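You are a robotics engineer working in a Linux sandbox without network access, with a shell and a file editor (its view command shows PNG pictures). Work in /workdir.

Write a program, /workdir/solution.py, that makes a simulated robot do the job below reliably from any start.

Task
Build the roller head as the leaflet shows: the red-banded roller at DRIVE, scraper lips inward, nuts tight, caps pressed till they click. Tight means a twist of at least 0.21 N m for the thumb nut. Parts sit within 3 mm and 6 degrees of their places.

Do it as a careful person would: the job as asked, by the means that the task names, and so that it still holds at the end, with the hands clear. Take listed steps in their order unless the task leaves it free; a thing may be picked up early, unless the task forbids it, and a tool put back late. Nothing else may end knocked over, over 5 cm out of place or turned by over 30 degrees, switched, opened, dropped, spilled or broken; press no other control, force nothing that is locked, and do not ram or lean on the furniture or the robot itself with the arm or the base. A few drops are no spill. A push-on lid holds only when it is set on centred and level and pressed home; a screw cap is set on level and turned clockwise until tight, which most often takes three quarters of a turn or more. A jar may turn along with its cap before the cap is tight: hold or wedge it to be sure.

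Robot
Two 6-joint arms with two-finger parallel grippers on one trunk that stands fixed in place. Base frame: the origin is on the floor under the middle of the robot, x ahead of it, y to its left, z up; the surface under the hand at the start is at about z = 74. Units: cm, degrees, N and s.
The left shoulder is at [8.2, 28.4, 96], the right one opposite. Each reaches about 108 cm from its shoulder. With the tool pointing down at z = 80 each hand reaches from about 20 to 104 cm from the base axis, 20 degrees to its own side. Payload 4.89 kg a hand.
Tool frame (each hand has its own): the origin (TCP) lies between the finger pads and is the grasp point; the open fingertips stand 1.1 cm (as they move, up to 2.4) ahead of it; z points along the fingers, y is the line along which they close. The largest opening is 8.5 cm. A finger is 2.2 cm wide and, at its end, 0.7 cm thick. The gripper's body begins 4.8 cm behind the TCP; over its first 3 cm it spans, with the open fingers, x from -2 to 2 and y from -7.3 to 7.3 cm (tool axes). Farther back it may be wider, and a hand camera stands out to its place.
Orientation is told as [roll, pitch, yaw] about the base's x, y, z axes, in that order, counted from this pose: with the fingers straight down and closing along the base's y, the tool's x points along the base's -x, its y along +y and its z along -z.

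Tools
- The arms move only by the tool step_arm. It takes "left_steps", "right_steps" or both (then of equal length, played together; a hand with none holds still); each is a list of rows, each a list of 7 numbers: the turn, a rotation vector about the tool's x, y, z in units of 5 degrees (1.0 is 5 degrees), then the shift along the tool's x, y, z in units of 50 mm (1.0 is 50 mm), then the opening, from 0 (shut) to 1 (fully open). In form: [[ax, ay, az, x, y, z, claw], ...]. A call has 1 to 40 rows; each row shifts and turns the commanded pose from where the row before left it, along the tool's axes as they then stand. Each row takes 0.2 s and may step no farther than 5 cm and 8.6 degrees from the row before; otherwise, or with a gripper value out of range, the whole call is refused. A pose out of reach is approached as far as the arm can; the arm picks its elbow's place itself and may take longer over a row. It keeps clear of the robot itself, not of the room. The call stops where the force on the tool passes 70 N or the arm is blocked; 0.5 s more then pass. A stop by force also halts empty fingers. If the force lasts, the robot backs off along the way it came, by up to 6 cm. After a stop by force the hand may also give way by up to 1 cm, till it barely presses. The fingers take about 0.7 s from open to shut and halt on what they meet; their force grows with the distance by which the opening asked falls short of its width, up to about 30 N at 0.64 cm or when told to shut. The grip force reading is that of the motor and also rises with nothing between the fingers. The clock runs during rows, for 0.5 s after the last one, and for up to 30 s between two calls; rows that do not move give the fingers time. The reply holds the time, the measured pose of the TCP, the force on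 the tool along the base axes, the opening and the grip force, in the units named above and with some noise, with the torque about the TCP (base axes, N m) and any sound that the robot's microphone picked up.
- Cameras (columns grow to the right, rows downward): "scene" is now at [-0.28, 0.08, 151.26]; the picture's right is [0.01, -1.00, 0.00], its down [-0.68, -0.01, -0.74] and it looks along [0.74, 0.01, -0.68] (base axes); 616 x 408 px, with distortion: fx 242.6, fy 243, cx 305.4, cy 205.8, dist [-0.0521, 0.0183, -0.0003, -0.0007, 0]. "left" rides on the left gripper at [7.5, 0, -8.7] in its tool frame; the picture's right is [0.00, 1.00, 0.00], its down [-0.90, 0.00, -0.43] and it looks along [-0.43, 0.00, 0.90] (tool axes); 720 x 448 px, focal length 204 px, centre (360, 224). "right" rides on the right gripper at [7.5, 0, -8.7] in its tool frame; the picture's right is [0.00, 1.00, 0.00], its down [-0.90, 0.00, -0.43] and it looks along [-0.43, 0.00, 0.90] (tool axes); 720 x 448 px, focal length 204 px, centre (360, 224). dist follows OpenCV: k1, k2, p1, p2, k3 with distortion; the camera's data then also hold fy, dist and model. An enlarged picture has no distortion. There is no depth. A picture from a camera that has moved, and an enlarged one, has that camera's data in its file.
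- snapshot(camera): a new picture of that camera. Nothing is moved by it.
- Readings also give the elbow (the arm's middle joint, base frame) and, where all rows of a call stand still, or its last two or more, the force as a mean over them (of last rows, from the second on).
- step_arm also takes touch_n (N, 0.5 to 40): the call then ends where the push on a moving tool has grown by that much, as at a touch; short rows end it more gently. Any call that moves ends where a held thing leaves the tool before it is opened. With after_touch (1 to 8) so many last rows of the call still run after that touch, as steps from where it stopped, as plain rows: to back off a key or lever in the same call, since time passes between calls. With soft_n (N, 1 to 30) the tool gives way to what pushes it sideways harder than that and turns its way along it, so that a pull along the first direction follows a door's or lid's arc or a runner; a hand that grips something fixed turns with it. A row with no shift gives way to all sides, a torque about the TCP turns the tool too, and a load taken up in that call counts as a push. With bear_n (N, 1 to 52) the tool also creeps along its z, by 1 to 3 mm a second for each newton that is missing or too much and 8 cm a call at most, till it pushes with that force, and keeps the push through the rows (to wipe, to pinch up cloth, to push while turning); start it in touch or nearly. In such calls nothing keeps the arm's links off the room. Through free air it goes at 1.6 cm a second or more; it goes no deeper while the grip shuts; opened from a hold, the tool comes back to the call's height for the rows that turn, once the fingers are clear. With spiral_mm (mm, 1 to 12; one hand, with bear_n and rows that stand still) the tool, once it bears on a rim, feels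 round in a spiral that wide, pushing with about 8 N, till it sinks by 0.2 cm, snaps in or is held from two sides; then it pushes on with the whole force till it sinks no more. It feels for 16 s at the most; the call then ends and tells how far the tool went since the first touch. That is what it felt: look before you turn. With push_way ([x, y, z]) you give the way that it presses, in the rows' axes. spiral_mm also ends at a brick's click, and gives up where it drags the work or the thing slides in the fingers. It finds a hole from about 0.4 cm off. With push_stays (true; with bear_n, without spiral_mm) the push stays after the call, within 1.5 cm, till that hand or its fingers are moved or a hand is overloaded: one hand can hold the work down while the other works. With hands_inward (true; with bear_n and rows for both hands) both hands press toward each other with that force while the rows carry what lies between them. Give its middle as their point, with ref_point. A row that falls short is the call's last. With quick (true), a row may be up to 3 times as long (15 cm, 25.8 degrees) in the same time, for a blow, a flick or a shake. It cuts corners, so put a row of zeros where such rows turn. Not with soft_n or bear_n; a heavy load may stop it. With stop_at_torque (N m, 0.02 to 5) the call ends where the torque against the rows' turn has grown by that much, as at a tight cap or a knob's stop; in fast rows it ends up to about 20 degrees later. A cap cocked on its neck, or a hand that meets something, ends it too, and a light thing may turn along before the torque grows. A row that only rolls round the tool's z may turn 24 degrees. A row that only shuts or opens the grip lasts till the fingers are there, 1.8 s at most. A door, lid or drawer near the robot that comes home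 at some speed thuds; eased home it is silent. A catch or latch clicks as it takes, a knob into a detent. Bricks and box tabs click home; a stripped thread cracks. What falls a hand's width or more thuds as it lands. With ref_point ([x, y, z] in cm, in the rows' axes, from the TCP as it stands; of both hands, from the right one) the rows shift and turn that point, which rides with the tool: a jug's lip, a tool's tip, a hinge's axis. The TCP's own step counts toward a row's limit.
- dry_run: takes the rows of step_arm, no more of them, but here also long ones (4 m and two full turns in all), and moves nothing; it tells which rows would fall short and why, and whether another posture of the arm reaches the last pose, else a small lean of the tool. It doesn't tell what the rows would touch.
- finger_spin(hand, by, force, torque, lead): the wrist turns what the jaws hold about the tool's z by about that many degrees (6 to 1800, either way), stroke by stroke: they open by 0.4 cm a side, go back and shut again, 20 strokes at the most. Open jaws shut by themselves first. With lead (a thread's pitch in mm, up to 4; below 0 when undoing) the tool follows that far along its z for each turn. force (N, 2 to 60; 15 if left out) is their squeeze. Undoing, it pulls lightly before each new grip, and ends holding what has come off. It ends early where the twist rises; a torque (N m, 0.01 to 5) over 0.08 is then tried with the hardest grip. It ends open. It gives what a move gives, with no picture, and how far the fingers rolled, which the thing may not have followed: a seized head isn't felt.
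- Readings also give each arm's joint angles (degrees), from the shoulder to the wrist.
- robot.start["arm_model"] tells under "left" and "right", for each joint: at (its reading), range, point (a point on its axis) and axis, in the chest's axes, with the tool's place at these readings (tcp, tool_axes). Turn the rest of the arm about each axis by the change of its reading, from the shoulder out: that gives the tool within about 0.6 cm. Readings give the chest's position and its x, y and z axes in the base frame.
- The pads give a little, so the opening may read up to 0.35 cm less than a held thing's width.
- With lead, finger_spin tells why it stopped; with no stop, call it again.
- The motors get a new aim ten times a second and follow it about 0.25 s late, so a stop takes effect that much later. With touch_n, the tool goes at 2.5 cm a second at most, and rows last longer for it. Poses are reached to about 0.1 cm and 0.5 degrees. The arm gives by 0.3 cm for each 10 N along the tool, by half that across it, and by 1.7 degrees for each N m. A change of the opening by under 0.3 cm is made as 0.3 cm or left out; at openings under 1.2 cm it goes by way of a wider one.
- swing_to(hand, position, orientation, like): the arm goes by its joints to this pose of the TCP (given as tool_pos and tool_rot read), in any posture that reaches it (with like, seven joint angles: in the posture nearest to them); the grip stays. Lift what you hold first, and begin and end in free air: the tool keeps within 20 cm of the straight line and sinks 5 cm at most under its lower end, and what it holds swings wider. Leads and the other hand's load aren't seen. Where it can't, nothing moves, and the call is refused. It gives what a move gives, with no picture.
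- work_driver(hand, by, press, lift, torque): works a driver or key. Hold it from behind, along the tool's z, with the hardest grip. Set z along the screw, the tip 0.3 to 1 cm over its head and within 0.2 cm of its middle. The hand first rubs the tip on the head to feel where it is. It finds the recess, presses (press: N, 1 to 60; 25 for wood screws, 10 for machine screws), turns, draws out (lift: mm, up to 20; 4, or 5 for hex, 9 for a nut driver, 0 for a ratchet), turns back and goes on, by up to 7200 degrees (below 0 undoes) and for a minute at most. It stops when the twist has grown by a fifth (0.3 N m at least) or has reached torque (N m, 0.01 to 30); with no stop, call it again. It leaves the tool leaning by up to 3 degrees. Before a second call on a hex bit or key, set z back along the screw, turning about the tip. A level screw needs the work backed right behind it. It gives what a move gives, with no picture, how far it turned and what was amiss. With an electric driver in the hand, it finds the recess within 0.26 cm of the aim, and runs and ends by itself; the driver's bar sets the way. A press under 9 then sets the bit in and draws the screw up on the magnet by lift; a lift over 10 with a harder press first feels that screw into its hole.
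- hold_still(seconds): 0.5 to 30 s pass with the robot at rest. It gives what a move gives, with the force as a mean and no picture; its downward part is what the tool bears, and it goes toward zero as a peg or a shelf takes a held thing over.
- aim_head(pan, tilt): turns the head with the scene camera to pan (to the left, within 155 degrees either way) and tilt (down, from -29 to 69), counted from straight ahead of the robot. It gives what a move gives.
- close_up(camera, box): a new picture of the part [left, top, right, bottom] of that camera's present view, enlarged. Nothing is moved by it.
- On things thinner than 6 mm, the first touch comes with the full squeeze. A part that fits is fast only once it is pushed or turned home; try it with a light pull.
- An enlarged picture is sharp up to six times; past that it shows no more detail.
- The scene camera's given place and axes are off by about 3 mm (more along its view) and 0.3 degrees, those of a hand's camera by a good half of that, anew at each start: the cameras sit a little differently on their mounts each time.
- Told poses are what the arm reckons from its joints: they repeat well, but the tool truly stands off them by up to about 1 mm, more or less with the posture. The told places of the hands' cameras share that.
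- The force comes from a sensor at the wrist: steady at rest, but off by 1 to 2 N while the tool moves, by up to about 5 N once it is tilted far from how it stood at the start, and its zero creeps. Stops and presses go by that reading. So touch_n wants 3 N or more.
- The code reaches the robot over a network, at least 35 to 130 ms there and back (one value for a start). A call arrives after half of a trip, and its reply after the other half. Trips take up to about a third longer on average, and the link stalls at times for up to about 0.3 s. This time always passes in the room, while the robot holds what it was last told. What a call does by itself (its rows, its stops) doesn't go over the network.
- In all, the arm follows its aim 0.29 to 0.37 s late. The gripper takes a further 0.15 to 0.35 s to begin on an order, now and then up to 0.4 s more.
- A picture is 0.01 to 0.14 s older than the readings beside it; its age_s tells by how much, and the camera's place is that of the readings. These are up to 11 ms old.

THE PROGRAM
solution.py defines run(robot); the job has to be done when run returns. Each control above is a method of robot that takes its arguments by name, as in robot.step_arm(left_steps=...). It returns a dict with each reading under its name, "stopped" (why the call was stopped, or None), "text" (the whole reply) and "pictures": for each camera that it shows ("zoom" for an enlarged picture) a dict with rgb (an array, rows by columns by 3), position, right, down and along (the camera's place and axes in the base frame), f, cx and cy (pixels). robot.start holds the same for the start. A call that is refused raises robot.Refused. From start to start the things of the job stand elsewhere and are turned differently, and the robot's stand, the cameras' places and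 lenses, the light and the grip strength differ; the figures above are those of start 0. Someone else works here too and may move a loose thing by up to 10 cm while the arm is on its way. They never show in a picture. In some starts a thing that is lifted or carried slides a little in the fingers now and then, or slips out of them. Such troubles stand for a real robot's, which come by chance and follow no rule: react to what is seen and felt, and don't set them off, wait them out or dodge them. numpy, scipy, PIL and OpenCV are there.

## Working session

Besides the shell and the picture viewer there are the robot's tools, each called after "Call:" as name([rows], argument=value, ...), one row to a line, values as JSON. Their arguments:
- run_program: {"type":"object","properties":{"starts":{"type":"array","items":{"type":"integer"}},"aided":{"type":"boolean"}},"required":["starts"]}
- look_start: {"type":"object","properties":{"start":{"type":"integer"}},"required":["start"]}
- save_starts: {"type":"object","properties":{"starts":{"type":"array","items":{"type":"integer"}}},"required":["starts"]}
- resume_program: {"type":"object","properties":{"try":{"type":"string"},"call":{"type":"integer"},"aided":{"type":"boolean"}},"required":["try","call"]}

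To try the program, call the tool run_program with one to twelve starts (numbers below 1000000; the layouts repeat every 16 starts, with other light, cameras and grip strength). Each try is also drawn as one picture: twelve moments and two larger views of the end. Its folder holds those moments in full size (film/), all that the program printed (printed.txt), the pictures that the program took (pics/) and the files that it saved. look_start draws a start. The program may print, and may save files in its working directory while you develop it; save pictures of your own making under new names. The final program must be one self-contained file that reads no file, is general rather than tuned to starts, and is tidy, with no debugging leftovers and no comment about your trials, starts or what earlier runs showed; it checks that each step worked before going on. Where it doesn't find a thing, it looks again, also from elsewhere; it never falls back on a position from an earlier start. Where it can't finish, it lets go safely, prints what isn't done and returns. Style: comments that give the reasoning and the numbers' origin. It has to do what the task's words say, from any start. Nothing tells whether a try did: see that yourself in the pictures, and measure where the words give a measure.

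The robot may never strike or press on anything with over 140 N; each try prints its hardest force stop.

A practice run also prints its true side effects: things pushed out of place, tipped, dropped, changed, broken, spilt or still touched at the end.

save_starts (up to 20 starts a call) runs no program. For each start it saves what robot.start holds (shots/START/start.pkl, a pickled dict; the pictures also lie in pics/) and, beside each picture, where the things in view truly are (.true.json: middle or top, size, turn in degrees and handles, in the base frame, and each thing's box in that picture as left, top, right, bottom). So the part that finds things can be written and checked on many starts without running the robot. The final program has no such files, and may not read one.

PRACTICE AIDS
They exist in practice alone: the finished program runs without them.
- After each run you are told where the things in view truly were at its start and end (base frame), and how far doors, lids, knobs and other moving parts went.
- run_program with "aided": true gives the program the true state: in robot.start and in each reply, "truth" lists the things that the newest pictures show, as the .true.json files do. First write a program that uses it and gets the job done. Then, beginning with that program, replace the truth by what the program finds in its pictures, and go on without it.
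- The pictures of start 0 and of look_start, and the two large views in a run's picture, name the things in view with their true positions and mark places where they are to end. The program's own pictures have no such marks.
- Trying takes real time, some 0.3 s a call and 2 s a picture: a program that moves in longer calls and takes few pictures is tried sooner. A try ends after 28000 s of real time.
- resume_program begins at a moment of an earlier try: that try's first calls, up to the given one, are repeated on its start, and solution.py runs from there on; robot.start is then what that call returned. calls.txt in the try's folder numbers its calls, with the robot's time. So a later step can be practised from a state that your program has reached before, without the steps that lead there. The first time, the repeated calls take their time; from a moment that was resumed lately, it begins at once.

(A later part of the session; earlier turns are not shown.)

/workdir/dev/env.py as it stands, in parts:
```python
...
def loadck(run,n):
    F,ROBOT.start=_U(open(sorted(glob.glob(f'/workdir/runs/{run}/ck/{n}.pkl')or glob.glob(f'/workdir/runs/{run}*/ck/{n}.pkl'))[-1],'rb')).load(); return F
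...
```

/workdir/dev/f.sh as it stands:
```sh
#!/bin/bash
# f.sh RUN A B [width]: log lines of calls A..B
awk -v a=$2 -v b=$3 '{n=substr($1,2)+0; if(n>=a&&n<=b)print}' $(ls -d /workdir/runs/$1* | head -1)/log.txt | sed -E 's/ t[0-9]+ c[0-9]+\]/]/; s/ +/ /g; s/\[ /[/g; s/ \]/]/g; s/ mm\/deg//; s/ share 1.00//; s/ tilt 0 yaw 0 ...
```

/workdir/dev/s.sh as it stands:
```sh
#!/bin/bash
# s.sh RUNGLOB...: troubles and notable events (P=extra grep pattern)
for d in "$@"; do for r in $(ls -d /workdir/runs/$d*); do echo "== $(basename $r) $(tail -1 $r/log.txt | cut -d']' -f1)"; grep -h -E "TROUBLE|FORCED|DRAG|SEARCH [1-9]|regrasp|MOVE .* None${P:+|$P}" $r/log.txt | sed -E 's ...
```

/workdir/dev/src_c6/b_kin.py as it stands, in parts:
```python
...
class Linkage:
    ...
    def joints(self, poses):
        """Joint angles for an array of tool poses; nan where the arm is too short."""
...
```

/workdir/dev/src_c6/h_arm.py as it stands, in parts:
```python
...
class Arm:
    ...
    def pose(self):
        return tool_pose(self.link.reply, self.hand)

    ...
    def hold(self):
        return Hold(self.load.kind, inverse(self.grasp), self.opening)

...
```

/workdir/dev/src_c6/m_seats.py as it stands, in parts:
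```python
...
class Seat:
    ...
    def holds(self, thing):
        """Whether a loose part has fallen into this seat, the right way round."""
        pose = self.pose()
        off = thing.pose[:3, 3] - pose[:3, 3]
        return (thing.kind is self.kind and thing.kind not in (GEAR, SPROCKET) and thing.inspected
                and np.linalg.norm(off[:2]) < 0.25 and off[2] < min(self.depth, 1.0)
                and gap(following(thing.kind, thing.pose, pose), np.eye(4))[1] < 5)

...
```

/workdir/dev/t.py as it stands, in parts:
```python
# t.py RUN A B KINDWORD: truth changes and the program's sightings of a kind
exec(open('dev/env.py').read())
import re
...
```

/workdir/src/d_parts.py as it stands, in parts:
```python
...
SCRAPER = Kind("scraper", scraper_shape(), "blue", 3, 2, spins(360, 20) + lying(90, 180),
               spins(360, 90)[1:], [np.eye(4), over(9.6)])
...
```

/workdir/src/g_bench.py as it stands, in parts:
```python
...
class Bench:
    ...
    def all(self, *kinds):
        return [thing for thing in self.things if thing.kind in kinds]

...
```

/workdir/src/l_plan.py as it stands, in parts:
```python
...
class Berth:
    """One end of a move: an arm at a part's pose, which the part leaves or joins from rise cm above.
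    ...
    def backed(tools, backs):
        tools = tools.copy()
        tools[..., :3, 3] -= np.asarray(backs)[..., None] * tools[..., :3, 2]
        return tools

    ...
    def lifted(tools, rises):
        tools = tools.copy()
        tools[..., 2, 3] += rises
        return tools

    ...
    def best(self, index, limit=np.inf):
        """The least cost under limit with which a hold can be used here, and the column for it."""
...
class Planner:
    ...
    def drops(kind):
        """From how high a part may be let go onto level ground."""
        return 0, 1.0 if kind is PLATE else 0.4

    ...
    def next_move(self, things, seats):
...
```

Call:
run_program(starts=[70,72,73,75,79,77,69,78], aided=true)

```text
start 70: the program ran to its end; ended at 1717 s after 1110 calls; force stops 0; side effects: none; picture: runs/021_start70/film.png
truly, at the start (base frame, cm): roller head frame middle [90.1, -8.2, 81.3], turned -59.0 degrees; bronze bush middle [98.0, 38.4, 74.9], turned 14.0 degrees; bronze bush middle [69.1, 12.1, 74.9], turned 22.0 degrees; bronze bush middle [70.5, 19.9, 74.9], turned 93.0 degrees; idle roller middle [94.2, 29.0, 82.5], turned -90.0 degrees; roller scraper middle [82.6, 36.4, 79.6], turned 59.0 degrees; nylon gear middle [74.9, 2.9, 74.7], turned -130.0 degrees; drive roller middle [103.6, 25.8, 82.2], turned -93.0 degrees; roller scraper middle [84.2, 18.6, 79.6], turned -90.0 degrees; nylon gear middle [84.7, -31.5, 75.5], turned 33.0 degrees; bearing plate middle [93.7, -34.5, 76.3], turned -90.0 degrees; chain sprocket middle [86.7, -49.7, 74.7], turned 90.0 degrees; thumb nut middle [74.7, -8.7, 74.8], turned 98.0 degrees; green shaft cap middle [76.3, -37.2, 75.5], turned -169.0 degrees; thumb nut middle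 [76.9, -28.1, 75.6], turned -48.0 degrees; red shaft cap middle [69.1, -44.8, 74.7], turned -155.0 degrees
truly, at the end (base frame, cm): roller head frame middle [90.1, -8.2, 81.3], turned -59.0 degrees; bronze bush middle [88.7, -6.0, 87.1], turned -60.0 degrees; bronze bush middle [91.4, -10.4, 76.1], turned 8.0 degrees; bronze bush middle [88.8, -6.0, 76.1], turned 139.0 degrees; idle roller middle [88.7, -6.0, 82.9], turned -119.0 degrees; roller scraper middle [93.7, -14.3, 81.0], turned 121.0 degrees; nylon gear middle [88.7, -6.0, 88.7], turned 150.0 degrees; drive roller middle [91.4, -10.5, 83.6], turned -120.0 degrees; roller scraper middle [86.4, -2.1, 81.0], turned -59.0 degrees; nylon gear middle [91.4, -10.5, 88.7], turned -32.0 degrees; bearing plate middle [90.0, -8.2, 86.7], turned 121.0 degrees; chain sprocket middle [91.4, -10.4, 90.1], turned 60.0 degrees; thumb nut middle [86.0, -1.3, 88.0], turned 102.0 degrees; green shaft cap middle [88.7, -6.0, 90.2], turned -139.0 degrees; thumb nut middle [94.2, -15.1, 88.0], turned -29.0 degrees; red shaft cap middle [91.4, -10.5, 91.6], turned -141.0 degrees
The roller head is built.

start 72: the program ran to its end; ended at 1564 s after 907 calls; force stops 0; side effects: none; picture: runs/021_start72/film.png
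truly, at the start (base frame, cm): roller head frame middle [86.7, -5.5, 81.3], turned -90.0 degrees; bronze bush middle [71.6, -1.4, 74.9], turned -138.0 degrees; bronze bush middle [96.1, 20.3, 75.7], turned -59.0 degrees; bronze bush middle [73.3, -8.5, 74.9], turned -24.0 degrees; bronze bush middle [94.2, 33.7, 75.7], turned -42.0 degrees; idle roller middle [103.5, 24.7, 81.5], turned -87.0 degrees; roller scraper middle [85.2, 34.6, 79.6], turned -58.0 degrees; nylon gear middle [70.6, -16.1, 74.7], turned 107.0 degrees; drive roller middle [95.4, 11.0, 82.2], turned -41.0 degrees; roller scraper middle [86.7, 21.3, 79.6], turned -79.0 degrees; nylon gear middle [84.2, -34.3, 75.5], turned 36.0 degrees; bearing plate middle [95.2, -37.5, 76.3], turned -86.0 degrees; chain sprocket middle [97.1, -8.2, 74.7], turned -128.0 degrees; thumb nut middle [78.8, -19.9, 74.8], turned -129.0 degrees; green shaft cap middle [80.8, -43.3, 75.5], turned 173.0 degrees; thumb nut middle [69.1, -34.5, 74.8], turned -6.0 degrees
truly, at the end (base frame, cm): roller head frame middle [86.7, -5.5, 81.3], turned -90.0 degrees; bronze bush middle [86.7, -2.9, 76.1], turned -124.0 degrees; bronze bush middle [86.7, -2.9, 87.1], turned -89.0 degrees; bronze bush middle [86.7, -8.1, 76.1], turned -8.0 degrees; bronze bush middle [86.7, -8.1, 87.1], turned -102.0 degrees; idle roller middle [86.7, -2.9, 82.9], turned -90.0 degrees; roller scraper middle [86.7, -12.6, 81.0], turned 90.0 degrees; nylon gear middle [86.7, -2.9, 88.7], turned -179.0 degrees; drive roller middle [86.7, -8.1, 83.6], turned -61.0 degrees; roller scraper middle [86.7, 1.6, 81.0], turned -90.0 degrees; nylon gear middle [86.7, -8.1, 88.7], turned 122.0 degrees; bearing plate middle [86.7, -5.5, 86.7], turned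 90.0 degrees; chain sprocket middle [86.7, -8.1, 90.1], turned -151.0 degrees; thumb nut middle [86.7, -13.5, 88.0], turned -142.0 degrees; green shaft cap middle [86.7, -2.9, 90.2], turned -156.0 degrees; thumb nut middle [86.7, 2.5, 88.0], turned 16.0 degrees
Trouble: the nut at the IDLE end is not tight.
The roller head is built.

start 73: the program ran to its end; ended at 1500 s after 804 calls; force stops 0; side effects: none; picture: runs/021_start73/film.png
truly, at the start (base frame, cm): roller head frame middle [86.3, -1.2, 81.3], turned 84.0 degrees; bronze bush middle [71.2, 9.3, 74.9], turned 57.0 degrees; bronze bush middle [68.4, 45.3, 74.9], turned -35.0 degrees; bronze bush middle [75.0, -0.8, 74.9], turned -71.0 degrees; bronze bush middle [66.9, -7.0, 74.9], turned 80.0 degrees; idle roller middle [94.8, 32.9, 81.5], turned -175.0 degrees; roller scraper middle [76.8, 38.7, 79.6], turned 18.0 degrees; nylon gear middle [75.3, -50.1, 74.7], turned -82.0 degrees; drive roller middle [98.2, 25.7, 82.2], turned 107.0 degrees; roller scraper middle [83.4, 29.0, 79.6], turned -50.0 degrees; nylon gear middle [76.6, -33.7, 75.5], turned -87.0 degrees; bearing plate middle [88.7, -29.5, 76.3], turned -90.0 degrees; chain sprocket middle [101.5, -29.0, 74.7], turned -7.0 degrees; thumb nut middle [74.1, -16.8, 75.6], turned 146.0 degrees; green shaft cap middle [64.1, -31.2, 74.7], turned 95.0 degrees; thumb nut middle [65.1, -21.8, 74.8], turned -127.0 degrees
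truly, at the end (base frame, cm): roller head frame middle [86.2, -1.2, 81.3], turned 84.0 degrees; bronze bush middle [86.5, 1.4, 76.1], turned 51.0 degrees; bronze bush middle [86.5, 1.5, 87.1], turned -70.0 degrees; bronze bush middle [86.0, -3.8, 76.1], turned -62.0 degrees; bronze bush middle [85.9, -3.8, 87.1], turned 89.0 degrees; idle roller middle [85.9, -3.8, 82.9], turned 144.0 degrees; roller scraper middle [85.5, -8.3, 81.0], turned 84.0 degrees; nylon gear middle [86.5, 1.5, 88.7], turned -11.0 degrees; drive roller middle [86.5, 1.5, 83.6], turned 75.0 degrees; roller scraper middle [87.0, 6.0, 81.0], turned -96.0 degrees; nylon gear middle [85.9, -3.8, 88.7], turned -37.0 degrees; bearing plate middle [86.2, -1.2, 86.7], turned -96.0 degrees; chain sprocket middle [86.5, 1.5, 90.1], turned -16.0 degrees; thumb nut middle [85.4, -9.1, 88.0], turned -142.0 degrees; green shaft cap middle [85.9, -3.8, 90.2], turned 149.0 degrees; thumb nut middle [87.1, 6.8, 88.0], turned -161.0 degrees
The roller head is built.

start 75: the program ran to its end; ended at 1657 s after 1008 calls; force stops 0; side effects: none; picture: runs/021_start75/film.png
truly, at the start (base frame, cm): roller head frame middle [84.3, 1.1, 81.3], turned -8.0 degrees; bronze bush middle [73.6, 43.2, 75.7], turned 38.0 degrees; bronze bush middle [88.7, 13.3, 74.9], turned -110.0 degrees; bronze bush middle [88.7, 33.0, 75.7], turned -130.0 degrees; bronze bush middle [98.8, 29.8, 74.9], turned 118.0 degrees; idle roller middle [98.9, 39.0, 81.5], turned 43.0 degrees; roller scraper middle [80.7, 43.7, 79.6], turned -134.0 degrees; nylon gear middle [76.1, -40.0, 75.1], turned 82.0 degrees; drive roller middle [83.7, 15.4, 76.7], turned 134.0 degrees; roller scraper middle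 [79.2, 28.6, 79.6], turned -90.0 degrees; nylon gear middle [79.8, -28.8, 75.5], turned 60.0 degrees; bearing plate middle [88.7, -24.5, 76.3], turned -90.0 degrees; chain sprocket middle [68.6, -4.9, 74.7], turned 147.0 degrees; thumb nut middle [80.4, -10.1, 74.8], turned -121.0 degrees; green shaft cap middle [68.2, -25.6, 75.5], turned -124.0 degrees; thumb nut middle [63.0, -13.3, 74.8], turned -92.0 degrees
truly, at the end (base frame, cm): roller head frame middle [84.3, 1.1, 81.3], turned -8.0 degrees; bronze bush middle [86.9, 0.8, 87.1], turned 0.0 degrees; bronze bush middle [86.9, 0.8, 76.1], turned 132.0 degrees; bronze bush middle [81.7, 1.5, 87.1], turned 94.0 degrees; idle roller middle [81.7, 1.4, 82.9], turned 22.0 degrees; roller scraper middle [91.3, 0.2, 81.0], turned 172.0 degrees; nylon gear middle [86.9, 0.8, 88.7], turned -160.0 degrees; drive roller middle [86.9, 0.8, 83.6], turned 19.0 degrees; roller scraper middle [77.2, 2.1, 81.0], turned -8.0 degrees; nylon gear middle [81.8, 1.4, 88.7], turned 112.0 degrees; bearing plate middle [84.3, 1.1, 86.7], turned -7.0 degrees; chain sprocket middle [86.9, 0.8, 90.1], turned 109.0 degrees; thumb nut middle [76.3, 2.2, 88.0], turned 143.0 degrees; green shaft cap middle [81.7, 1.4, 90.2], turned -101.0 degrees; thumb nut middle [92.2, 0.1, 88.0], turned -81.0 degrees; red shaft cap middle [86.9, 0.8, 91.6], turned -16.0 degrees
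Trouble: the scraper sits badly in the fingers.
The roller head is built.

start 79: the program ran to its end; ended at 1383 s after 820 calls; force stops 0; side effects: none; picture: runs/021_start79/film.png
truly, at the start (base frame, cm): roller head frame middle [87.6, -2.0, 81.3], turned -93.0 degrees; bronze bush middle [75.5, 44.8, 74.9], turned 49.0 degrees; bronze bush middle [96.8, -5.4, 74.9], turned 136.0 degrees; bronze bush middle [97.5, 2.4, 74.9], turned 10.0 degrees; bronze bush middle [86.5, 46.3, 74.9], turned -92.0 degrees; idle roller middle [94.6, 47.8, 76.5], turned -179.0 degrees; roller scraper middle [79.8, 35.0, 79.6], turned -3.0 degrees; nylon gear middle [74.4, 4.8, 74.7], turned -116.0 degrees; drive roller middle [85.9, 16.1, 83.0], turned -156.0 degrees; roller scraper middle [79.7, 19.1, 79.6], turned -94.0 degrees; nylon gear middle [86.0, -39.5, 75.5], turned -84.0 degrees; bearing plate middle [95.9, -38.0, 76.3], turned -84.0 degrees; chain sprocket middle [70.5, -7.2, 74.7], turned 154.0 degrees; thumb nut middle [76.4, -19.2, 74.8], turned -32.0 degrees; green shaft cap middle [75.2, -40.3, 75.5], turned 76.0 degrees; thumb nut middle [68.7, -25.2, 74.8], turned 141.0 degrees
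truly, at the end (base frame, cm): roller head frame middle [87.6, -2.0, 81.3], turned -93.0 degrees; bronze bush middle [87.7, 0.5, 87.1], turned 1.0 degrees; idle roller middle [87.7, 0.5, 82.9], turned -49.0 degrees; roller scraper middle [87.3, -9.2, 81.0], turned 87.0 degrees; nylon gear middle [87.7, 0.5, 88.7], turned -138.0 degrees; drive roller middle [87.5, -4.7, 83.6], turned -167.0 degrees; roller scraper middle [87.9, 5.1, 81.0], turned -92.0 degrees; nylon gear middle [87.5, -4.7, 88.7], turned 12.0 degrees; bearing plate middle [87.6, -2.1, 86.7], turned 88.0 degrees; chain sprocket middle [87.5, -4.7, 90.1], turned -167.0 degrees; thumb nut middle [87.2, -10.0, 88.0], turned -43.0 degrees; green shaft cap middle [87.7, 0.5, 90.2], turned 118.0 degrees; thumb nut middle [88.0, 5.9, 88.0], turned 155.0 degrees; red shaft cap middle [87.5, -4.7, 91.6], turned -54.0 degrees
The roller head is built.

start 77: the program ran to its end; ended at 1610 s after 987 calls; force stops 0; side effects: none; picture: runs/021_start77/film.png
truly, at the start (base frame, cm): roller head frame middle [86.9, 9.6, 81.3], turned 12.0 degrees; bronze bush middle [95.4, 51.0, 75.7], turned 38.0 degrees; bronze bush middle [80.7, 20.3, 74.9], turned -9.0 degrees; bronze bush middle [84.7, 51.0, 75.7], turned 7.0 degrees; bronze bush middle [105.1, 11.4, 74.9], turned -174.0 degrees; idle roller middle [94.7, 30.4, 77.3], turned 17.0 degrees; roller scraper middle [76.6, 42.7, 79.6], turned 178.0 degrees; nylon gear middle [80.0, -12.5, 75.3], turned 30.0 degrees; drive roller middle [79.8, 28.1, 77.3], turned 106.0 degrees; roller scraper middle [85.6, 38.6, 79.6], turned 24.0 degrees; nylon gear middle [94.1, -23.1, 75.5], turned 76.0 degrees; bearing plate middle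 [102.0, -22.3, 76.3], turned -91.0 degrees; chain sprocket middle [76.1, -24.3, 74.7], turned -83.0 degrees; thumb nut middle [76.6, -2.4, 74.8], turned -108.0 degrees; green shaft cap middle [85.6, -25.8, 75.5], turned 166.0 degrees; thumb nut middle [82.0, -19.7, 75.6], turned 19.0 degrees
truly, at the end (base frame, cm): roller head frame middle [86.9, 9.6, 81.3], turned 12.0 degrees; bronze bush middle [84.4, 9.0, 87.1], turned 3.0 degrees; bronze bush middle [84.4, 9.1, 76.1], turned -13.0 degrees; bronze bush middle [89.5, 10.1, 76.1], turned 49.0 degrees; bronze bush middle [89.5, 10.1, 87.1], turned -106.0 degrees; idle roller middle [84.4, 9.1, 82.9], turned 133.0 degrees; roller scraper middle [93.9, 11.0, 81.0], turned -168.0 degrees; nylon gear middle [84.4, 9.1, 88.7], turned -138.0 degrees; drive roller middle [89.5, 10.1, 83.6], turned 12.0 degrees; roller scraper middle [80.0, 8.2, 81.0], turned 12.0 degrees; nylon gear middle [89.5, 10.1, 88.7], turned 104.0 degrees; bearing plate middle [86.9, 9.6, 86.7], turned -168.0 degrees; chain sprocket middle [89.5, 10.1, 90.1], turned -78.0 degrees; thumb nut middle [79.1, 8.0, 88.0], turned -120.0 degrees; green shaft cap middle [84.3, 9.1, 90.3], turned -167.0 degrees; thumb nut middle [94.8, 11.2, 88.0], turned 22.0 degrees
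Trouble: no way to get at the bush.
The roller head is built.

start 69: the program ran to its end; ended at 1431 s after 770 calls; force stops 0; side effects: none; picture: runs/021_start69/film.png
truly, at the start (base frame, cm): roller head frame middle [79.0, 8.8, 81.3], turned 73.0 degrees; bronze bush middle [70.7, 56.6, 74.9], turned -60.0 degrees; bronze bush middle [92.6, 14.0, 74.9], turned -142.0 degrees; bronze bush middle [67.4, 19.2, 74.9], turned 8.0 degrees; idle roller middle [92.8, 47.5, 82.3], turned -90.0 degrees; roller scraper middle [83.0, 47.4, 79.6], turned -84.0 degrees; nylon gear middle [92.6, -0.9, 74.7], turned -80.0 degrees; drive roller middle [101.4, 38.9, 76.5], turned -65.0 degrees; roller scraper middle [76.5, 43.1, 79.6], turned 23.0 degrees; nylon gear middle [80.9, -22.1, 75.5], turned -92.0 degrees; bearing plate middle [90.9, -22.0, 76.3], turned -92.0 degrees; chain sprocket middle [82.6, -32.3, 75.5], turned 104.0 degrees; thumb nut middle [65.0, -7.3, 74.8], turned -170.0 degrees; green shaft cap middle [74.4, -22.4, 75.5], turned 0.0 degrees; thumb nut middle [70.2, -18.7, 75.6], turned 162.0 degrees; red shaft cap middle [75.0, -33.2, 75.5], turned 169.0 degrees
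truly, at the end (base frame, cm): roller head frame middle [79.0, 8.8, 81.3], turned 73.0 degrees; bronze bush middle [79.8, 11.3, 87.1], turned -106.0 degrees; bronze bush middle [79.8, 11.3, 76.1], turned -160.0 degrees; bronze bush middle [78.3, 6.3, 76.1], turned -7.0 degrees; idle roller middle [78.2, 6.3, 82.9], turned -107.0 degrees; roller scraper middle [81.1, 15.6, 81.0], turned -107.0 degrees; nylon gear middle [78.3, 6.3, 88.7], turned -17.0 degrees; drive roller middle [79.8, 11.3, 83.6], turned -123.0 degrees; roller scraper middle [77.0, 2.0, 81.0], turned 73.0 degrees; nylon gear middle [79.8, 11.3, 88.7], turned -30.0 degrees; bearing plate middle [79.0, 8.8, 86.7], turned -107.0 degrees; chain sprocket middle [79.8, 11.3, 90.1], turned 147.0 degrees; thumb nut middle [76.7, 1.1, 88.0], turned 178.0 degrees; green shaft cap middle [78.2, 6.3, 90.2], turned 72.0 degrees; thumb nut middle [81.3, 16.4, 88.0], turned 117.0 degrees; red shaft cap middle [79.8, 11.3, 91.6], turned 120.0 degrees
The roller head is built.

start 78: the program ran to its end; ended at 1677 s after 955 calls; force stops 0; side effects: none; picture: runs/021_start78/film.png
truly, at the start (base frame, cm): roller head frame middle [81.6, -0.6, 81.3], turned -178.0 degrees; bronze bush middle [90.7, 37.3, 74.9], turned -160.0 degrees; bronze bush middle [81.6, 37.8, 74.9], turned -76.0 degrees; bronze bush middle [77.2, -13.5, 74.9], turned -155.0 degrees; bronze bush middle [96.2, -9.6, 74.9], turned 62.0 degrees; idle roller middle [102.6, 28.3, 81.5], turned -75.0 degrees; roller scraper middle [81.1, 30.3, 79.6], turned -103.0 degrees; nylon gear middle [79.0, -55.0, 74.7], turned -127.0 degrees; drive roller middle [89.3, 11.7, 83.0], turned 109.0 degrees; roller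 scraper middle [85.4, 18.9, 79.6], turned -81.0 degrees; nylon gear middle [83.7, -35.0, 75.5], turned -90.0 degrees; bearing plate middle [93.7, -34.5, 76.3], turned -90.0 degrees; chain sprocket middle [91.5, -17.2, 74.7], turned 159.0 degrees; thumb nut middle [68.7, -9.1, 74.8], turned -118.0 degrees; green shaft cap middle [70.9, -38.0, 74.9], turned 55.0 degrees; thumb nut middle [68.0, -33.8, 74.8], turned 66.0 degrees
truly, at the end (base frame, cm): roller head frame middle [81.7, -0.6, 81.3], turned -178.0 degrees; bronze bush middle [84.2, -0.5, 87.1], turned 77.0 degrees; bronze bush middle [79.0, -0.6, 87.1], turned -88.0 degrees; bronze bush middle [79.0, -0.6, 76.1], turned -137.0 degrees; idle roller middle [84.2, -0.4, 82.9], turned -73.0 degrees; roller scraper middle [88.8, -0.3, 81.0], turned -178.0 degrees; nylon gear middle [79.0, -0.6, 88.7], turned -91.0 degrees; drive roller middle [79.0, -0.6, 83.6], turned 92.0 degrees; roller scraper middle [74.5, -0.8, 81.0], turned 2.0 degrees; nylon gear middle [84.2, -0.5, 88.7], turned -73.0 degrees; bearing plate middle [81.6, -0.5, 86.7], turned -178.0 degrees; chain sprocket middle [79.1, -0.6, 90.1], turned -177.0 degrees; thumb nut middle [73.7, -0.8, 88.0], turned -128.0 degrees; green shaft cap middle [84.2, -0.4, 90.2], turned 90.0 degrees; thumb nut middle [89.6, -0.3, 88.0], turned 74.0 degrees; red shaft cap middle [79.0, -0.6, 91.6], turned -57.0 degrees
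Trouble: the nut slipped out of the fingers.
The roller head is built.
```

```bash
cd /workdir; P="tight|mesh" dev/s.sh 021
```

```text
== 021_start69 [770 t1431 c59
[99] MOVE drive roller left None 2.2 lean 10;[467] tight [0.2, 0.3, 0.3] 0.1;[613] tight [0.2, 0.3, 0.3] 0.0;[663] mesh 3.9
== 021_start70 [1110 t1717 c82
[179] MOVE scraper left None 0.3 lean 0;[572] tight [0.2, 0.2, 0.3] 0.0;[951] tight [0.2, 0.3, 0.3] 0.0;[1001] mesh -4.8
== 021_start72 [907 t1564 c58
[180] MOVE scraper left None 0.2 lean 0;[485] tight [0.2, 0.3, 0.3] 0.0;[701] tight [0.2, 0.3, 0.3] 0.3;[701] ! the nut-I is not tight ;[748] tight [0.2, 0.3, 0.3] 0.2;[798] mesh 4.5
== 021_start73 [804 t1500 c54
[104] regrasp 0.7 [0. 0.0 -2.1 0.1 0.0 -1.3];[178] MOVE scraper left None 0.1 lean 0;x2 [461] tight [0.2, 0.3, 0.3] 0.0;[701] mesh 8.0
== 021_start75 [1008 t1657 c63
[197] ! the scraper sits badly in the fingers ;[483] tight [0.2, 0.3, 0.3] 0.0;[847] tight [0.2, 0.3, 0.3] -0.1;[898] mesh 1.4
== 021_start77 [987 t1610 c75
[206] MOVE plate right None 27.1 lean 12;x3 [282] ! no way to get at the bush ;[321] MOVE bush left None 13.6 lean 53;[328] DRAG bush left [104.9 11.6 78.1] [0.4 -0.4 -0.7] [-3.1 3.8 0.];x2 [509] tight [0.2, 0.3, 0.3] 0.1;[879] mesh 2.9;[916] MOVE red cap right None 3.3 lean 5
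== 021_start78 [955 t1677 c71
[267] MOVE bush left None 10.9 lean 40;[292] MOVE bush left None 6.1 lean 49;[487] tight [0.2, 0.3, 0.3] 0.0;[506] ! the nut slipped ;[795] tight [0.2, 0.3, 0.3] 0.1;[848] mesh -4.7
== 021_start79 [820 t1383 c55
[174] MOVE scraper left None 0.1 lean 0;[451] tight [0.2, 0.3, 0.3] 0.0;[667] tight [0.2, 0.3, 0.3] 0.1;[715] mesh -1.5
```

```bash
cd /workdir; dev/f.sh 021_start72 670 750 130 | grep -v -e settle -e review -e " red " | head -50; echo; dev/f.sh 021_start75 185 215 150 | grep -v -e settle -e review -e " red " | head -30
```

```text
[671] stroke False 128 force [-0.13 -2.67 -0.08] high 0.33
[673] measure nut score 0.44 [-0.02 0.03 0.29 -1.35 -1.31 -0.]
[677] STOP stopped in row 10 (left hand): the torque grew by the amount asked; the commanded pose is now the measured one
[680] stroke True 56 force [0.17 0.03 0.22] high 0.31
[682] measure nut score 0.43 [-0.03 0.03 0.19 -1.21 -1.17 0.]
[698] twists [0.09 0.14 0.13 0.13 0.13 0.21 0.25 0.24 0.22 0.32 0.18 0.28 0.36]
[701] tight [np.float64(0.28084543813081175), np.float64(0.32113227781587933), np.float64(0.3603492056167739)] 0.3128733570125064
[701] TROUBLE the nut at the IDLE end is not tight 
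[711] frame frame [86.75 -5.53 75.23] tilt 0 yaw -90 score 0.73 colour 0.62 worth 168.4 [0.04 -0.04 -0.03]
[714] measure frame score 0.64 [0.23 0.45 0.92 0.05 0.02 -0.3]
[715] CHECKPOINT
[715] STROKES left 9.999999999999975 0.029999999999999957 [40 -88]
[718] measure nut score 0.61 [-1.42 -0.34 -0.45 -0.32 0.3 0.]
[724] STOP stopped in row 3 (left hand): the torque grew by the amount asked; the commanded pose is now the measured one
[727] stroke True 0 force [0.52 1.31 0.18] high 0.27
[729] measure nut score 0.63 [-0. 0.01 -0.32 -0.25 0.06 0.]
[745] twists [0.3 0.27 0.26 0.25 0.18 0.2 0.14 0.1 0.09 0.06 0.07 0.17 0.32]
[748] tight [np.float64(0.2711178693175776), np.float64(0.30129195052632973), np.float64(0.31994760285453616)] 0.2352572818196279
[749] CHECKPOINT
[749] MOVE gear right gear at the IDLE end 2.2 lean 10

[185] CHECKPOINT
[185] MOVE scraper left scraper at the DRIVE end 5.6 lean 20
[189] measure scraper score 0.83 [0.07 0.06 -0.25 -0.1 0.03 0.2]
[194] at [-0.31 0.46 0.86 0. 0.22 -0.12]
[195] gripped 2.0 2.0 [0.03 0.12 -0.45] 25.1
[197] measure scraper score 0.86 share 0.94 [0.33 -0.17 0.09 -0.45 -0.44 -0.34]
[197] TROUBLE the scraper sits badly in the fingers 
[200] measure scraper score 0.86 share 0.94 [-0.01 0.03 -0.02 -0.01 0.03 0.01]
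[204] put down 0.0 [-0.27 0.73 -0.13 0.07 -0.01 -0.29] [0.01 0.28 2.25]
[215] frame frame [84.33 1.16 75.33] tilt 0 yaw -8 score 0.68 colour 0.79 worth 133.5 [0.07 -0. -0.02]
```

```bash
cd /workdir; dev/f.sh 021_start77 275 365 150 | grep -v -e settle -e " red " -e "review [^b]" -e "^\[[0-9]*\] *$" | cut -c1-150 | head -50; echo; dev/f.sh 021_start77 900 935 150 | grep -e MOVE -e PLAN -e "review red"
```

```text
[275] measure bush score 0.70 share 0.83 [0.01 -0.03 -0.05 -0.07 0.07 -0.]
[278] lowered [0.21 -0.11 0.4 -0.07 -0.24 -0.] [-0.97 0.46 6.12] [-0.05 0.19 0.01] False
[281] measure bush score 0.73 share 0.85 [-0.03 -0.11 0.17 0.33 0.5 0.]
[281] seat bush at the IDLE end [-0.03 -0.11 0.17] True
[282] CHECKPOINT
[282] TROUBLE no way to get at the bush 
[292] frame frame [86.96 9.58 75.31] tilt 0 yaw 12 score 0.70 colour 0.79 worth 117.0 [-0.05 -0.08 -0.05]
[295] measure frame score 0.61 [0.14 0.1 0.31 -0.04 -0.01 0.23]
[296] CHECKPOINT
[296] TROUBLE no way to get at the bush 
[305] frame frame [86.93 9.58 75.33] tilt 0 yaw 12 score 0.69 colour 0.79 worth 114.2 [-0.09 -0.09 -0.06]
[307] measure frame score 0.60 [-0.04 -0.19 0.55 -0.03 0.01 0.08]
[308] CHECKPOINT
[308] TROUBLE no way to get at the bush 
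[317] frame frame [86.87 9.57 75.38] tilt 0 yaw 12 score 0.69 colour 0.79 worth 113.3 [-0.14 -0.08 -0.07]
[320] measure frame score 0.66 [-1.31 -0.58 0.23 -0.01 0.02 -0.09]
[321] CHECKPOINT
[321] MOVE bush left None 13.6 lean 53
[326] review bush [105.44 11.09 74.53] tilt 48 yaw 96 score 0.52 share 0.77 colour 0.86 worth 4.1 moved [-2.54 0.41 0.01]
[326] bush [105.19 11.41 75.03] tilt 0 yaw -0 score 0.66 share 0.66 colour 0.99 worth 6.0
[327] measure bush score 0.33 share 0.77 [-0.16 0.18 0.1 1.07 -0.23 0.47]
[327] replan 3.5038835582598975 47.604780863750044
[328] CHECKPOINT
[328] DRAG bush left [104.93 11.62 78.13] [0.44 -0.47 -0.77] [-3.16 3.88 0.]
[341] CHECKPOINT
[341] PLAN bush left bush at the DRIVE end 10.8 lean 56
[347] review bush [102.37 14.97 75.] tilt 0 yaw -0 score 0.76 colour 0.92 worth 12.1 moved [0.08 -0.12 0.45]
[348] CHECKPOINT
[348] MOVE bush left bush at the DRIVE end 6.8 lean 40
[351] review bush [102.41 14.92 75.05] score 0.61 colour 0.93 worth 7.5 moved [0.04 -0.04 0.05]
[352] measure bush score 0.63 [0.02 0.05 0.05 0.12 -0.21 0.]
[357] at [-0.67 0.51 -0.11 -0.18 -0.26 -0.17]
[358] gripped 2.6 2.6 [1.38 -0.42 -1.21] 40.9
[360] measure bush score 0.70 share 0.80 [-0.28 -0.09 0.01 0.07 0.16 0.]
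[362] measure bush score 0.65 share 0.80 [-0.05 0.07 -0.02 0.12 -0.08 0.]
[364] measure frame score 0.58 share 0.79 [1.11 1.48 0.14 0.26 -0.04 0.05]
[364] measure frame score 0.00 share 0.01 [0. 0. 0. -0. -0. -0.]
[364] measure drive roller score 0.59 share 0.16 [0.19 0.15 -0.53 0.01 0.41 -0.67]

[916] MOVE red cap right None 3.3 lean 5
[920] review red cap [90.15 -29.57 75.45] tilt 0 yaw -0 score 0.82 colour 1.00 worth 6.9 moved [-1.06 0.55 0.41]
[922] MOVE red cap right red cap at the DRIVE end 4.6 lean 31
[924] review red cap [90.25 -29.57 75.35] score 0.86 colour 0.67 worth 7.2 moved [0.08 0.02 -0.05]
```

```bash
cd /workdir; grep -n -E "bush \[ ?10[3-9]" runs/021_start77/log.txt | sed -E 's/ t[0-9]+ c[0-9]+\]/]/; s/ +/ /g' | grep -o -E "^[0-9]+:\[[0-9]+\]|(review )?bush \[ ?10[3-9][^]]*\][^b]*worth [-0-9.]+" | paste -sd' ' | sed -E 's/ [0-9]+:\[/\n[/g' | cut -c1-200 | head -20; sed -n 1,188p src/e_view.py
```

```text
58:[12] bush [103.84 12.08 75.08] tilt 4 yaw 0 score 0.57 share 0.58 colour 0.89 worth 3.9
[97] review bush [107.98 10.68 74.52] tilt 6 yaw 0 score 0.45 share 0.88 colour 0.84 worth 2.5
[179] bush [104.77 11.53 74.71] tilt 101 yaw -34 score 0.45 share 0.34 colour 0.51 worth 1.1
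[326] review bush [105.44 11.09 74.53] tilt 48 yaw 96 score 0.52 share 0.77 colour 0.86 worth 4.1
[326] bush [105.19 11.41 75.03] tilt 0 yaw -0 score 0.66 share 0.66 colour 0.99 worth 6.0
# ---------------------------------------------------------------------------
# Pictures, and fitting a shape's edges to them
# ---------------------------------------------------------------------------

def sample(image, pixels):
    """Bilinear values at an array of pixel positions."""
    flat = np.asarray(pixels, np.float32).reshape(-1, 2)
    pad = -len(flat) % 256  # remap wants a map with short sides
    grid = np.concatenate([flat, np.zeros((pad, 2), np.float32)]).reshape(-1, 256, 2)
    values = cv2.remap(image, grid, None, cv2.INTER_LINEAR, borderMode=cv2.BORDER_REPLICATE)
    return values.reshape(len(flat) + pad, -1)[:len(flat)].reshape(*np.shape(pixels)[:-1], -1)


class View:
    """An undistorted picture with its camera, and the (shape, pose) pairs that block its sight."""

    def __init__(self, rgb, pose, focal, centre, blockers=()):
        self.rgb, self.focal, self.centre = rgb, focal, np.array(centre, float)
        self.pose, self.blockers = pose, list(blockers)
        self.size = np.array(rgb.shape[1::-1])
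        self._slopes = {}

    @property
    def eye(self):
        return self.pose[:3, 3]

    def project(self, points):
        local = (np.asarray(points, float) - self.eye) @ self.pose[:3, :3]
        return local[..., :2] / np.maximum(local[..., 2:], 0.5) * self.focal + self.centre

    def scale(self, point):
        """Pixels per cm at a point."""
        return self.focal / max((point - self.eye) @ self.pose[:3, 2], 0.5)

    def rays(self, pixels):
        flat = (np.asarray(pixels, float) - self.centre) / self.focal
        return np.concatenate([flat, np.ones_like(flat[..., :1])], -1) @ self.pose[:3, :3].T

    def at_height(self, pixels, z):
        rays = self.rays(pixels)
        return self.eye + rays * (z - self.eye[2]) / np.minimum(rays[..., 2:], -0.02)

    def around(self, point, radius, scale=np.inf):
        """The piece that shows radius cm round a point, at no more than scale pixels per cm."""
        centre, half = self.project(point), 1.3 * radius * self.scale(point) + 8
        low = np.clip(centre - half, 0, self.size - 16).astype(int)
        high = np.clip(centre + half, low + 16, self.size).astype(int)
        rgb, shrink = self.rgb[low[1]:high[1], low[0]:high[0]], min(1, scale / self.scale(point))
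        if shrink < 1:
            rgb = cv2.resize(rgb, None, fx=shrink, fy=shrink, interpolation=cv2.INTER_AREA)
        return View(rgb, self.pose, self.focal * shrink, (self.centre - low + 0.5) * shrink - 0.5,
                    self.blockers)

    def shows(self, points, margin=4):
        pixels = self.project(points)
        free = ((pixels > margin) & (pixels < self.size - margin)).all(-1)
        for shape, pose in self.blockers:
            back = inverse(pose)
            free[free] = ~shape.hides(apply(back, points[free]), apply(back, self.eye))
        return free

    def slopes(self, level):
        """Colour gradients of the picture halved so many times, in units of the weakest edge
        that counts: well over the grain, and about 2 % of the local brightness per pixel."""
        if level not in self._slopes:
            image = self.rgb.astype(np.float32)
            for _ in range(level):
                image = cv2.pyrDown(image)
            image = cv2.GaussianBlur(image, (0, 0), 0.7)
            pair = [cv2.Scharr(image, cv2.CV_32F, *order, scale=1 / 32)
                    for order in ((1, 0), (0, 1))]
            grain = np.quantile(np.linalg.norm(pair[0][::3, ::3], axis=-1), 0.4)
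            weakest = 1.0 + 2.5 * grain + 0.015 * cv2.blur(image.mean(-1), (9, 9))
            self._slopes[level] = [slope / weakest[..., None] for slope in pair]
        return self._slopes[level]

    def edges_across(self, pixels, normals, level, reach):
        """Offsets (pixels) and weights (0 to 1) of the edges that cross each normal."""
        steps = np.arange(-reach - 1, reach + 2)
        spots = pixels[:, None] / 2 ** level + steps[:, None] * normals[:, None]
        gx, gy = (sample(slope, spots) for slope in self.slopes(level))
        nx, ny = normals[:, 0, None, None], normals[:, 1, None, None]
        across = np.linalg.norm(gx * nx + gy * ny, axis=-1)
        along = np.linalg.norm(gy * nx - gx * ny, axis=-1)[:, 1:-1]
        before, peak, after = across[:, :-2], across[:, 1:-1], across[:, 2:]
        fine = 0.5 * (before - after) / np.minimum(before + after - 2 * peak, -1e-6)
        power = np.maximum(peak ** 2 - 4 * along ** 2, 0)  # within 27 degrees of the model's edge
        weights = np.where((peak > before) & (peak >= after), power / (power + 1), 0)
        return (steps[1:-1] + np.clip(fine, -0.5, 0.5)) * 2 ** level, weights

    def outline(self, shape, pose, limit):
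        """At most limit edge points of a shape that show here, with their pixels and normals."""
        points, tangents = shape.seen_from(apply(inverse(pose), self.eye))
        points, tangents = apply(pose, points), tangents @ pose[:3, :3].T
        whole = len(points)
        if whole > limit:
            keep = np.linspace(0, whole - 1, limit).astype(int)
            points, tangents = points[keep], tangents[keep]
        pixels = self.project(points)
        ahead = self.project(points + 0.01 * tangents) - pixels
        keep = self.shows(points)
        share = keep.mean() if whole else 0.0
        keep &= np.linalg.norm(ahead, axis=1) > 0.002 * self.scale(pose[:3, 3])  # not end-on
        return points[keep], pixels[keep], unit(ahead[keep]) @ [[0, 1], [-1, 0]], share

    def agreement(self, shape, pose):
        """The length of a shape's edges that the picture bears out, less a due for all of them."""
        _, pixels, normals, _ = self.outline(shape, pose, 3000)
        if not len(pixels):
            return 0.0
        offsets, weights = self.edges_across(pixels, normals, 0, 3)
        return ((weights * np.exp(-0.5 * offsets ** 2)).max(1) - 0.35).sum() * shape.spacing

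    def rates(self, points, normals, pivot):
        """Pixels along each normal per cm of shift and per degree of turn about the pivot."""
        axes = self.pose[:3, :3]
        local = (points - self.eye) @ axes
        moved = np.c_[normals, -(normals * local[:, :2]).sum(1) / local[:, 2]] @ axes.T
        moved *= self.focal / local[:, 2:]
        return np.c_[moved, np.radians(np.cross(points - pivot, moved))]


def stiffness(shifts, turns, axes=np.eye(3)):
    """The information matrix of a belief with these spreads (cm, degrees) along given axes."""
    basis = np.kron(np.eye(2), axes)
    spreads = np.r_[np.broadcast_to(shifts, 3), np.broadcast_to(turns, 3)]
    return basis @ np.diag(1 / spreads ** 2) @ basis.T


def nudged(pose, change):
    return placed(turn(change[3:]) @ pose, pose[:3, 3] + change[:3])


def difference(pose, reference):
    return np.r_[pose[:3, 3] - reference[:3, 3], turn_vector(pose @ inverse(reference))]


class Fit:
    """A shape's pose, drawn from a guess onto the edges in some views.

    Every edge sample is shared softly among the picture edges near it, and the pull narrows
    from about slack (cm) to one pixel.  score is the share of samples that end on an edge,
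    share the part of the outline that could be seen, and information what the pictures tell.
    """

    def __init__(self, shape, guess, views, slack, belief, limit=500):
        self.pose, self.score, self.share = guess, 0.0, 0.0
        self.information = np.zeros((6, 6))
        scales = [view.scale(guess[:3, 3]) for view in views]
        while True:
            spreads = [max(1.0, slack * scale) for scale in scales]
            if not self._settle(shape, views, spreads, guess, belief, limit):
                self.score = 0.0
                return
            if max(spreads) <= 1.0:
                return
            slack *= 0.55

    def _settle(self, shape, views, spreads, guess, belief, limit):
        blocks, shares = [], []
        for view, spread in zip(views, spreads):
            points, pixels, normals, share = view.outline(shape, self.pose, limit)
            shares.append(share)
            if len(points) > 12:
                level = int(np.clip(np.log2(spread / 1.5), 0, 3))
                blocks.append((view.rates(points, normals, self.pose[:3, 3]),
                               *view.edges_across(pixels, normals, level,
                                                  int(3 * spread / 2 ** level) + 1), spread))
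        self.share = max(shares)
        if not blocks:
            return False
        change, offset = np.zeros(6), difference(self.pose, guess)
        for _ in range(5):
            self.information, pull, hits = np.zeros((6, 6)), np.zeros(6), []
            for rates, offsets, weights, spread in blocks:
                near = weights * np.exp(-0.5 * ((offsets - (rates @ change)[:, None]) / spread) ** 2)
                total = near.sum(1)
                target = (near * offsets).sum(1) / np.maximum(total, 1e-9)
                # Neighbouring samples err together: a view counts as 60 of them at most.
                trust = total / (total + 0.15) * min(1, 60 / len(total)) / (0.7 * spread) ** 2
                self.information += (rates.T * trust) @ rates
                pull += (rates.T * trust) @ target
                hits.append(near.max(1))
            change = np.linalg.solve(self.information + belief, pull - belief @ offset)
        self.pose, self.score = nudged(self.pose, change), np.concatenate(hits).mean()
        return True
```

```bash
cd /workdir; cat src/b_kin.py; export OPENBLAS_NUM_THREADS=1; cat > /tmp/a.py <<'EOF'
exec(open('dev/env.py').read())
F=loadck('021_start75',185); seats=[s for s in F.steps[2] if not s.done]
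m=F.planner.next_move([t for t in F.bench.all(SCRAPER) if not t.built],seats)
i=m.start.holds.index(m.hold); c,col=m.end.best(i); print(m.cost,c,m.end.strain[i],m.end.drops, m.hold.pose[:3,3])
t=m.end.tools[i,col]; print(m.arm.linkage.joints([t,Berth.backed(t,m.hold.standoff),Berth.lifted(t,m.end.rise-m.end.drops[col])]))
EOF
python /tmp/a.py
```

```text
# ---------------------------------------------------------------------------
# Arm kinematics
# ---------------------------------------------------------------------------

class Linkage:
    """Closed-form kinematics of one arm, with the lengths read from the robot's arm model.

    Joint 1 swings a vertical plane, joints 2 to 4 bend in it, 5 and 6 aim and roll the tool.
    """

    def __init__(self, hand, start):
        model = start["arm_model"][hand]
        points = np.array(model["point"]) + start["chest position"]
        tcp = np.array(model["tcp"]) + start["chest position"]
        across = unit(model["axis"][1])
        self.side = 1.0 if hand == "left" else -1.0
        self.base = points[0]

        def in_plane(a, b):
            return np.linalg.norm(np.cross(b - a, across))

        self.upper = in_plane(points[1], points[3])
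        self.fore = in_plane(points[3], points[4])
        self.offset = (points[5] - self.base) @ across
        self.wrist = np.linalg.norm(points[6] - points[5] - ((points[6] - points[5]) @ unit(
            model["axis"][6])) * unit(model["axis"][6]))
        self.tool = abs((tcp - points[5]) @ unit(model["axis"][6]))
        self.limits = np.array(model["range"])[[0, 1, 3, 4, 5, 6]]

    def joints(self, poses):
        """Joint angles for an array of tool poses; nan where the arm is too short."""
        poses = np.asarray(poses)
        along, closing = poses[..., :3, 2], poses[..., :3, 1]
        centre = poses[..., :3, 3] - self.tool * along - self.base
        with np.errstate(invalid="ignore"):
            swing = np.arctan2(centre[..., 1], centre[..., 0]) - np.arcsin(
                self.offset / np.hypot(centre[..., 0], centre[..., 1]))
            out = np.stack([np.cos(swing), np.sin(swing), 0 * swing], -1)
            across = np.cross(Z, out)
            fifth = unit(np.cross(along, across))
            wrist = centre - self.wrist * fifth
            r, h = (wrist * out).sum(-1), wrist[..., 2]
            elbow = np.arccos((r * r + h * h - self.upper ** 2 - self.fore ** 2)
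                              / (2 * self.upper * self.fore))
        lift = np.arctan2(r, h) - np.arctan2(self.fore * np.sin(elbow),
                                             self.upper + self.fore * np.cos(elbow))
        pitch = lift + elbow + np.arctan2(fifth[..., 2], (fifth * out).sum(-1))
        yaw = np.arccos(np.clip(-self.side * (along * across).sum(-1), -1, 1))
        roll = np.arctan2((closing * fifth).sum(-1), (closing * np.cross(fifth, along)).sum(-1))
        return np.degrees(np.stack([-self.side * swing, lift, elbow, pitch, yaw,
                                    -self.side * roll], -1))

    def frames(self, joints):
        """Tool poses, and the elbow and the three wrist points, for an array of joint angles."""
        swing, lift, elbow, pitch, yaw, roll = np.moveaxis(np.radians(joints), -1, 0)[..., None]
        swing, roll = -self.side * swing, -self.side * roll
        out = np.cos(swing) * X + np.sin(swing) * Y
        across = np.cross(Z, out)
        knee = self.base + self.upper * (np.sin(lift) * out + np.cos(lift) * Z)
        first = knee + self.fore * (np.sin(lift + elbow) * out + np.cos(lift + elbow) * Z)
        second = first + self.offset * across
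        rise = pitch - lift - elbow
        fifth = np.cos(rise) * out + np.sin(rise) * Z
        third = second + self.wrist * fifth
        along = np.sin(yaw) * np.cross(across, fifth) - self.side * np.cos(yaw) * across
        closing = np.sin(roll) * fifth + np.cos(roll) * np.cross(fifth, along)
        poses = np.zeros(along.shape[:-1] + (4, 4))
        poses[..., :3, :] = np.stack([np.cross(closing, along), closing, along,
                                      third + self.tool * along], -1)
        poses[..., 3, 3] = 1
        return poses, np.stack([knee, first, second, third], -2)

    def usable(self, joints):
        """Inside the limits, and clear of the stretched elbow and the aligned wrist."""
        inside = ((joints > self.limits[:, 0] + 4) & (joints < self.limits[:, 1] - 4)).all(-1)
        return inside & (joints[..., 2] > 14) & (abs(joints[..., 4] - 90) < 68)


5.550159610163788 3.9739152916496687 [3.41  inf 9.01  inf] [0.  0.  2.6 2.6] [ 0.16 -0.   10.84]
[[ 18.92  66.05  34.04 119.73  93.85  10.45]
 [ 19.08  62.17  36.87 118.68  93.9   10.6 ]
 [ 18.92  65.93  14.31  99.88  93.85  10.45]]
```

```bash
cd /workdir; export OPENBLAS_NUM_THREADS=1; grep -n "near" src/j_find.py src/k_eyes.py | grep -v -e '"""' -e "#" ; grep -rn "Finder(" dev/*.py | cut -c1-120
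```

```text
src/j_find.py:91:    def spots(self, kind, near=False):
src/j_find.py:99:        grounds = bench.all(*MATS) + (bench.ledges() if near and kind.colour not in ("white", "grey") else [])
src/j_find.py:162:    def sight(self, kind, pose, without=(), near=False):
src/j_find.py:167:        resting, leaning = stiffness([1.5, 1.5, 0.06], [0.3, 0.3, 8]), stiffness([1.5, 1.5, 0.5 if near else 0.1], 8)
src/j_find.py:196:    def best_at(self, kind, pixel, window, without=(), near=False, first=()):
src/j_find.py:206:        return max((self.sight(kind, pose, without, near) for pose in chosen),
src/j_find.py:209:    def search(self, kind, near=False):
src/j_find.py:214:        found = [self.best_at(kind, spot, 0.6 * kind.blob + 0.2 * kind.radius, near=near)
src/j_find.py:215:                 for spot in self.spots(kind, near)]
src/j_find.py:224:                bench.things.append(Thing(kind, seen.pose, near and kind in PARTS, seen.score))
src/j_find.py:257:    def review(self, thing, near):
src/j_find.py:260:        seen = self.sight(kind, thing.pose, alone, near)
src/j_find.py:264:                other = self.best_at(kind, self.view.project(thing.middle), window, alone, near,
src/j_find.py:271:        elif near or moved or not thing.inspected:
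src/j_find.py:272:            thing.pose, thing.inspected = seen.pose, near
src/j_find.py:289:    def update(self, near):
src/j_find.py:294:                    self.review(thing, near)
src/j_find.py:296:            self.search(kind, near)
src/k_eyes.py:29:        finder.update(near=False)
src/k_eyes.py:132:        Finder(arm.look(point[None], 11), self.bench).update(near=True)
src/k_eyes.py:153:            raise Trouble("a place cannot be looked at from near")
dev/mkb.py:6:    f=Finder(v,b); b.outline=f.table_outline()
dev/mkb.py:12:        if e['tag']=='wide': Finder(e['view'],b).update(True)
dev/tf.py:9:    f=Finder(v,b); b.outline=f.table_outline()
dev/th.py:9:    f=Finder(v,b); b.outline=f.table_outline()
dev/th.py:15:        Finder(e['view'],b).update(True)
dev/tm.py:5:    f=Finder(v,b); b.outline=f.table_outline(); f.search_mats(); print('   ',d[-2:],[(t.kind.name[0],t.middl
```

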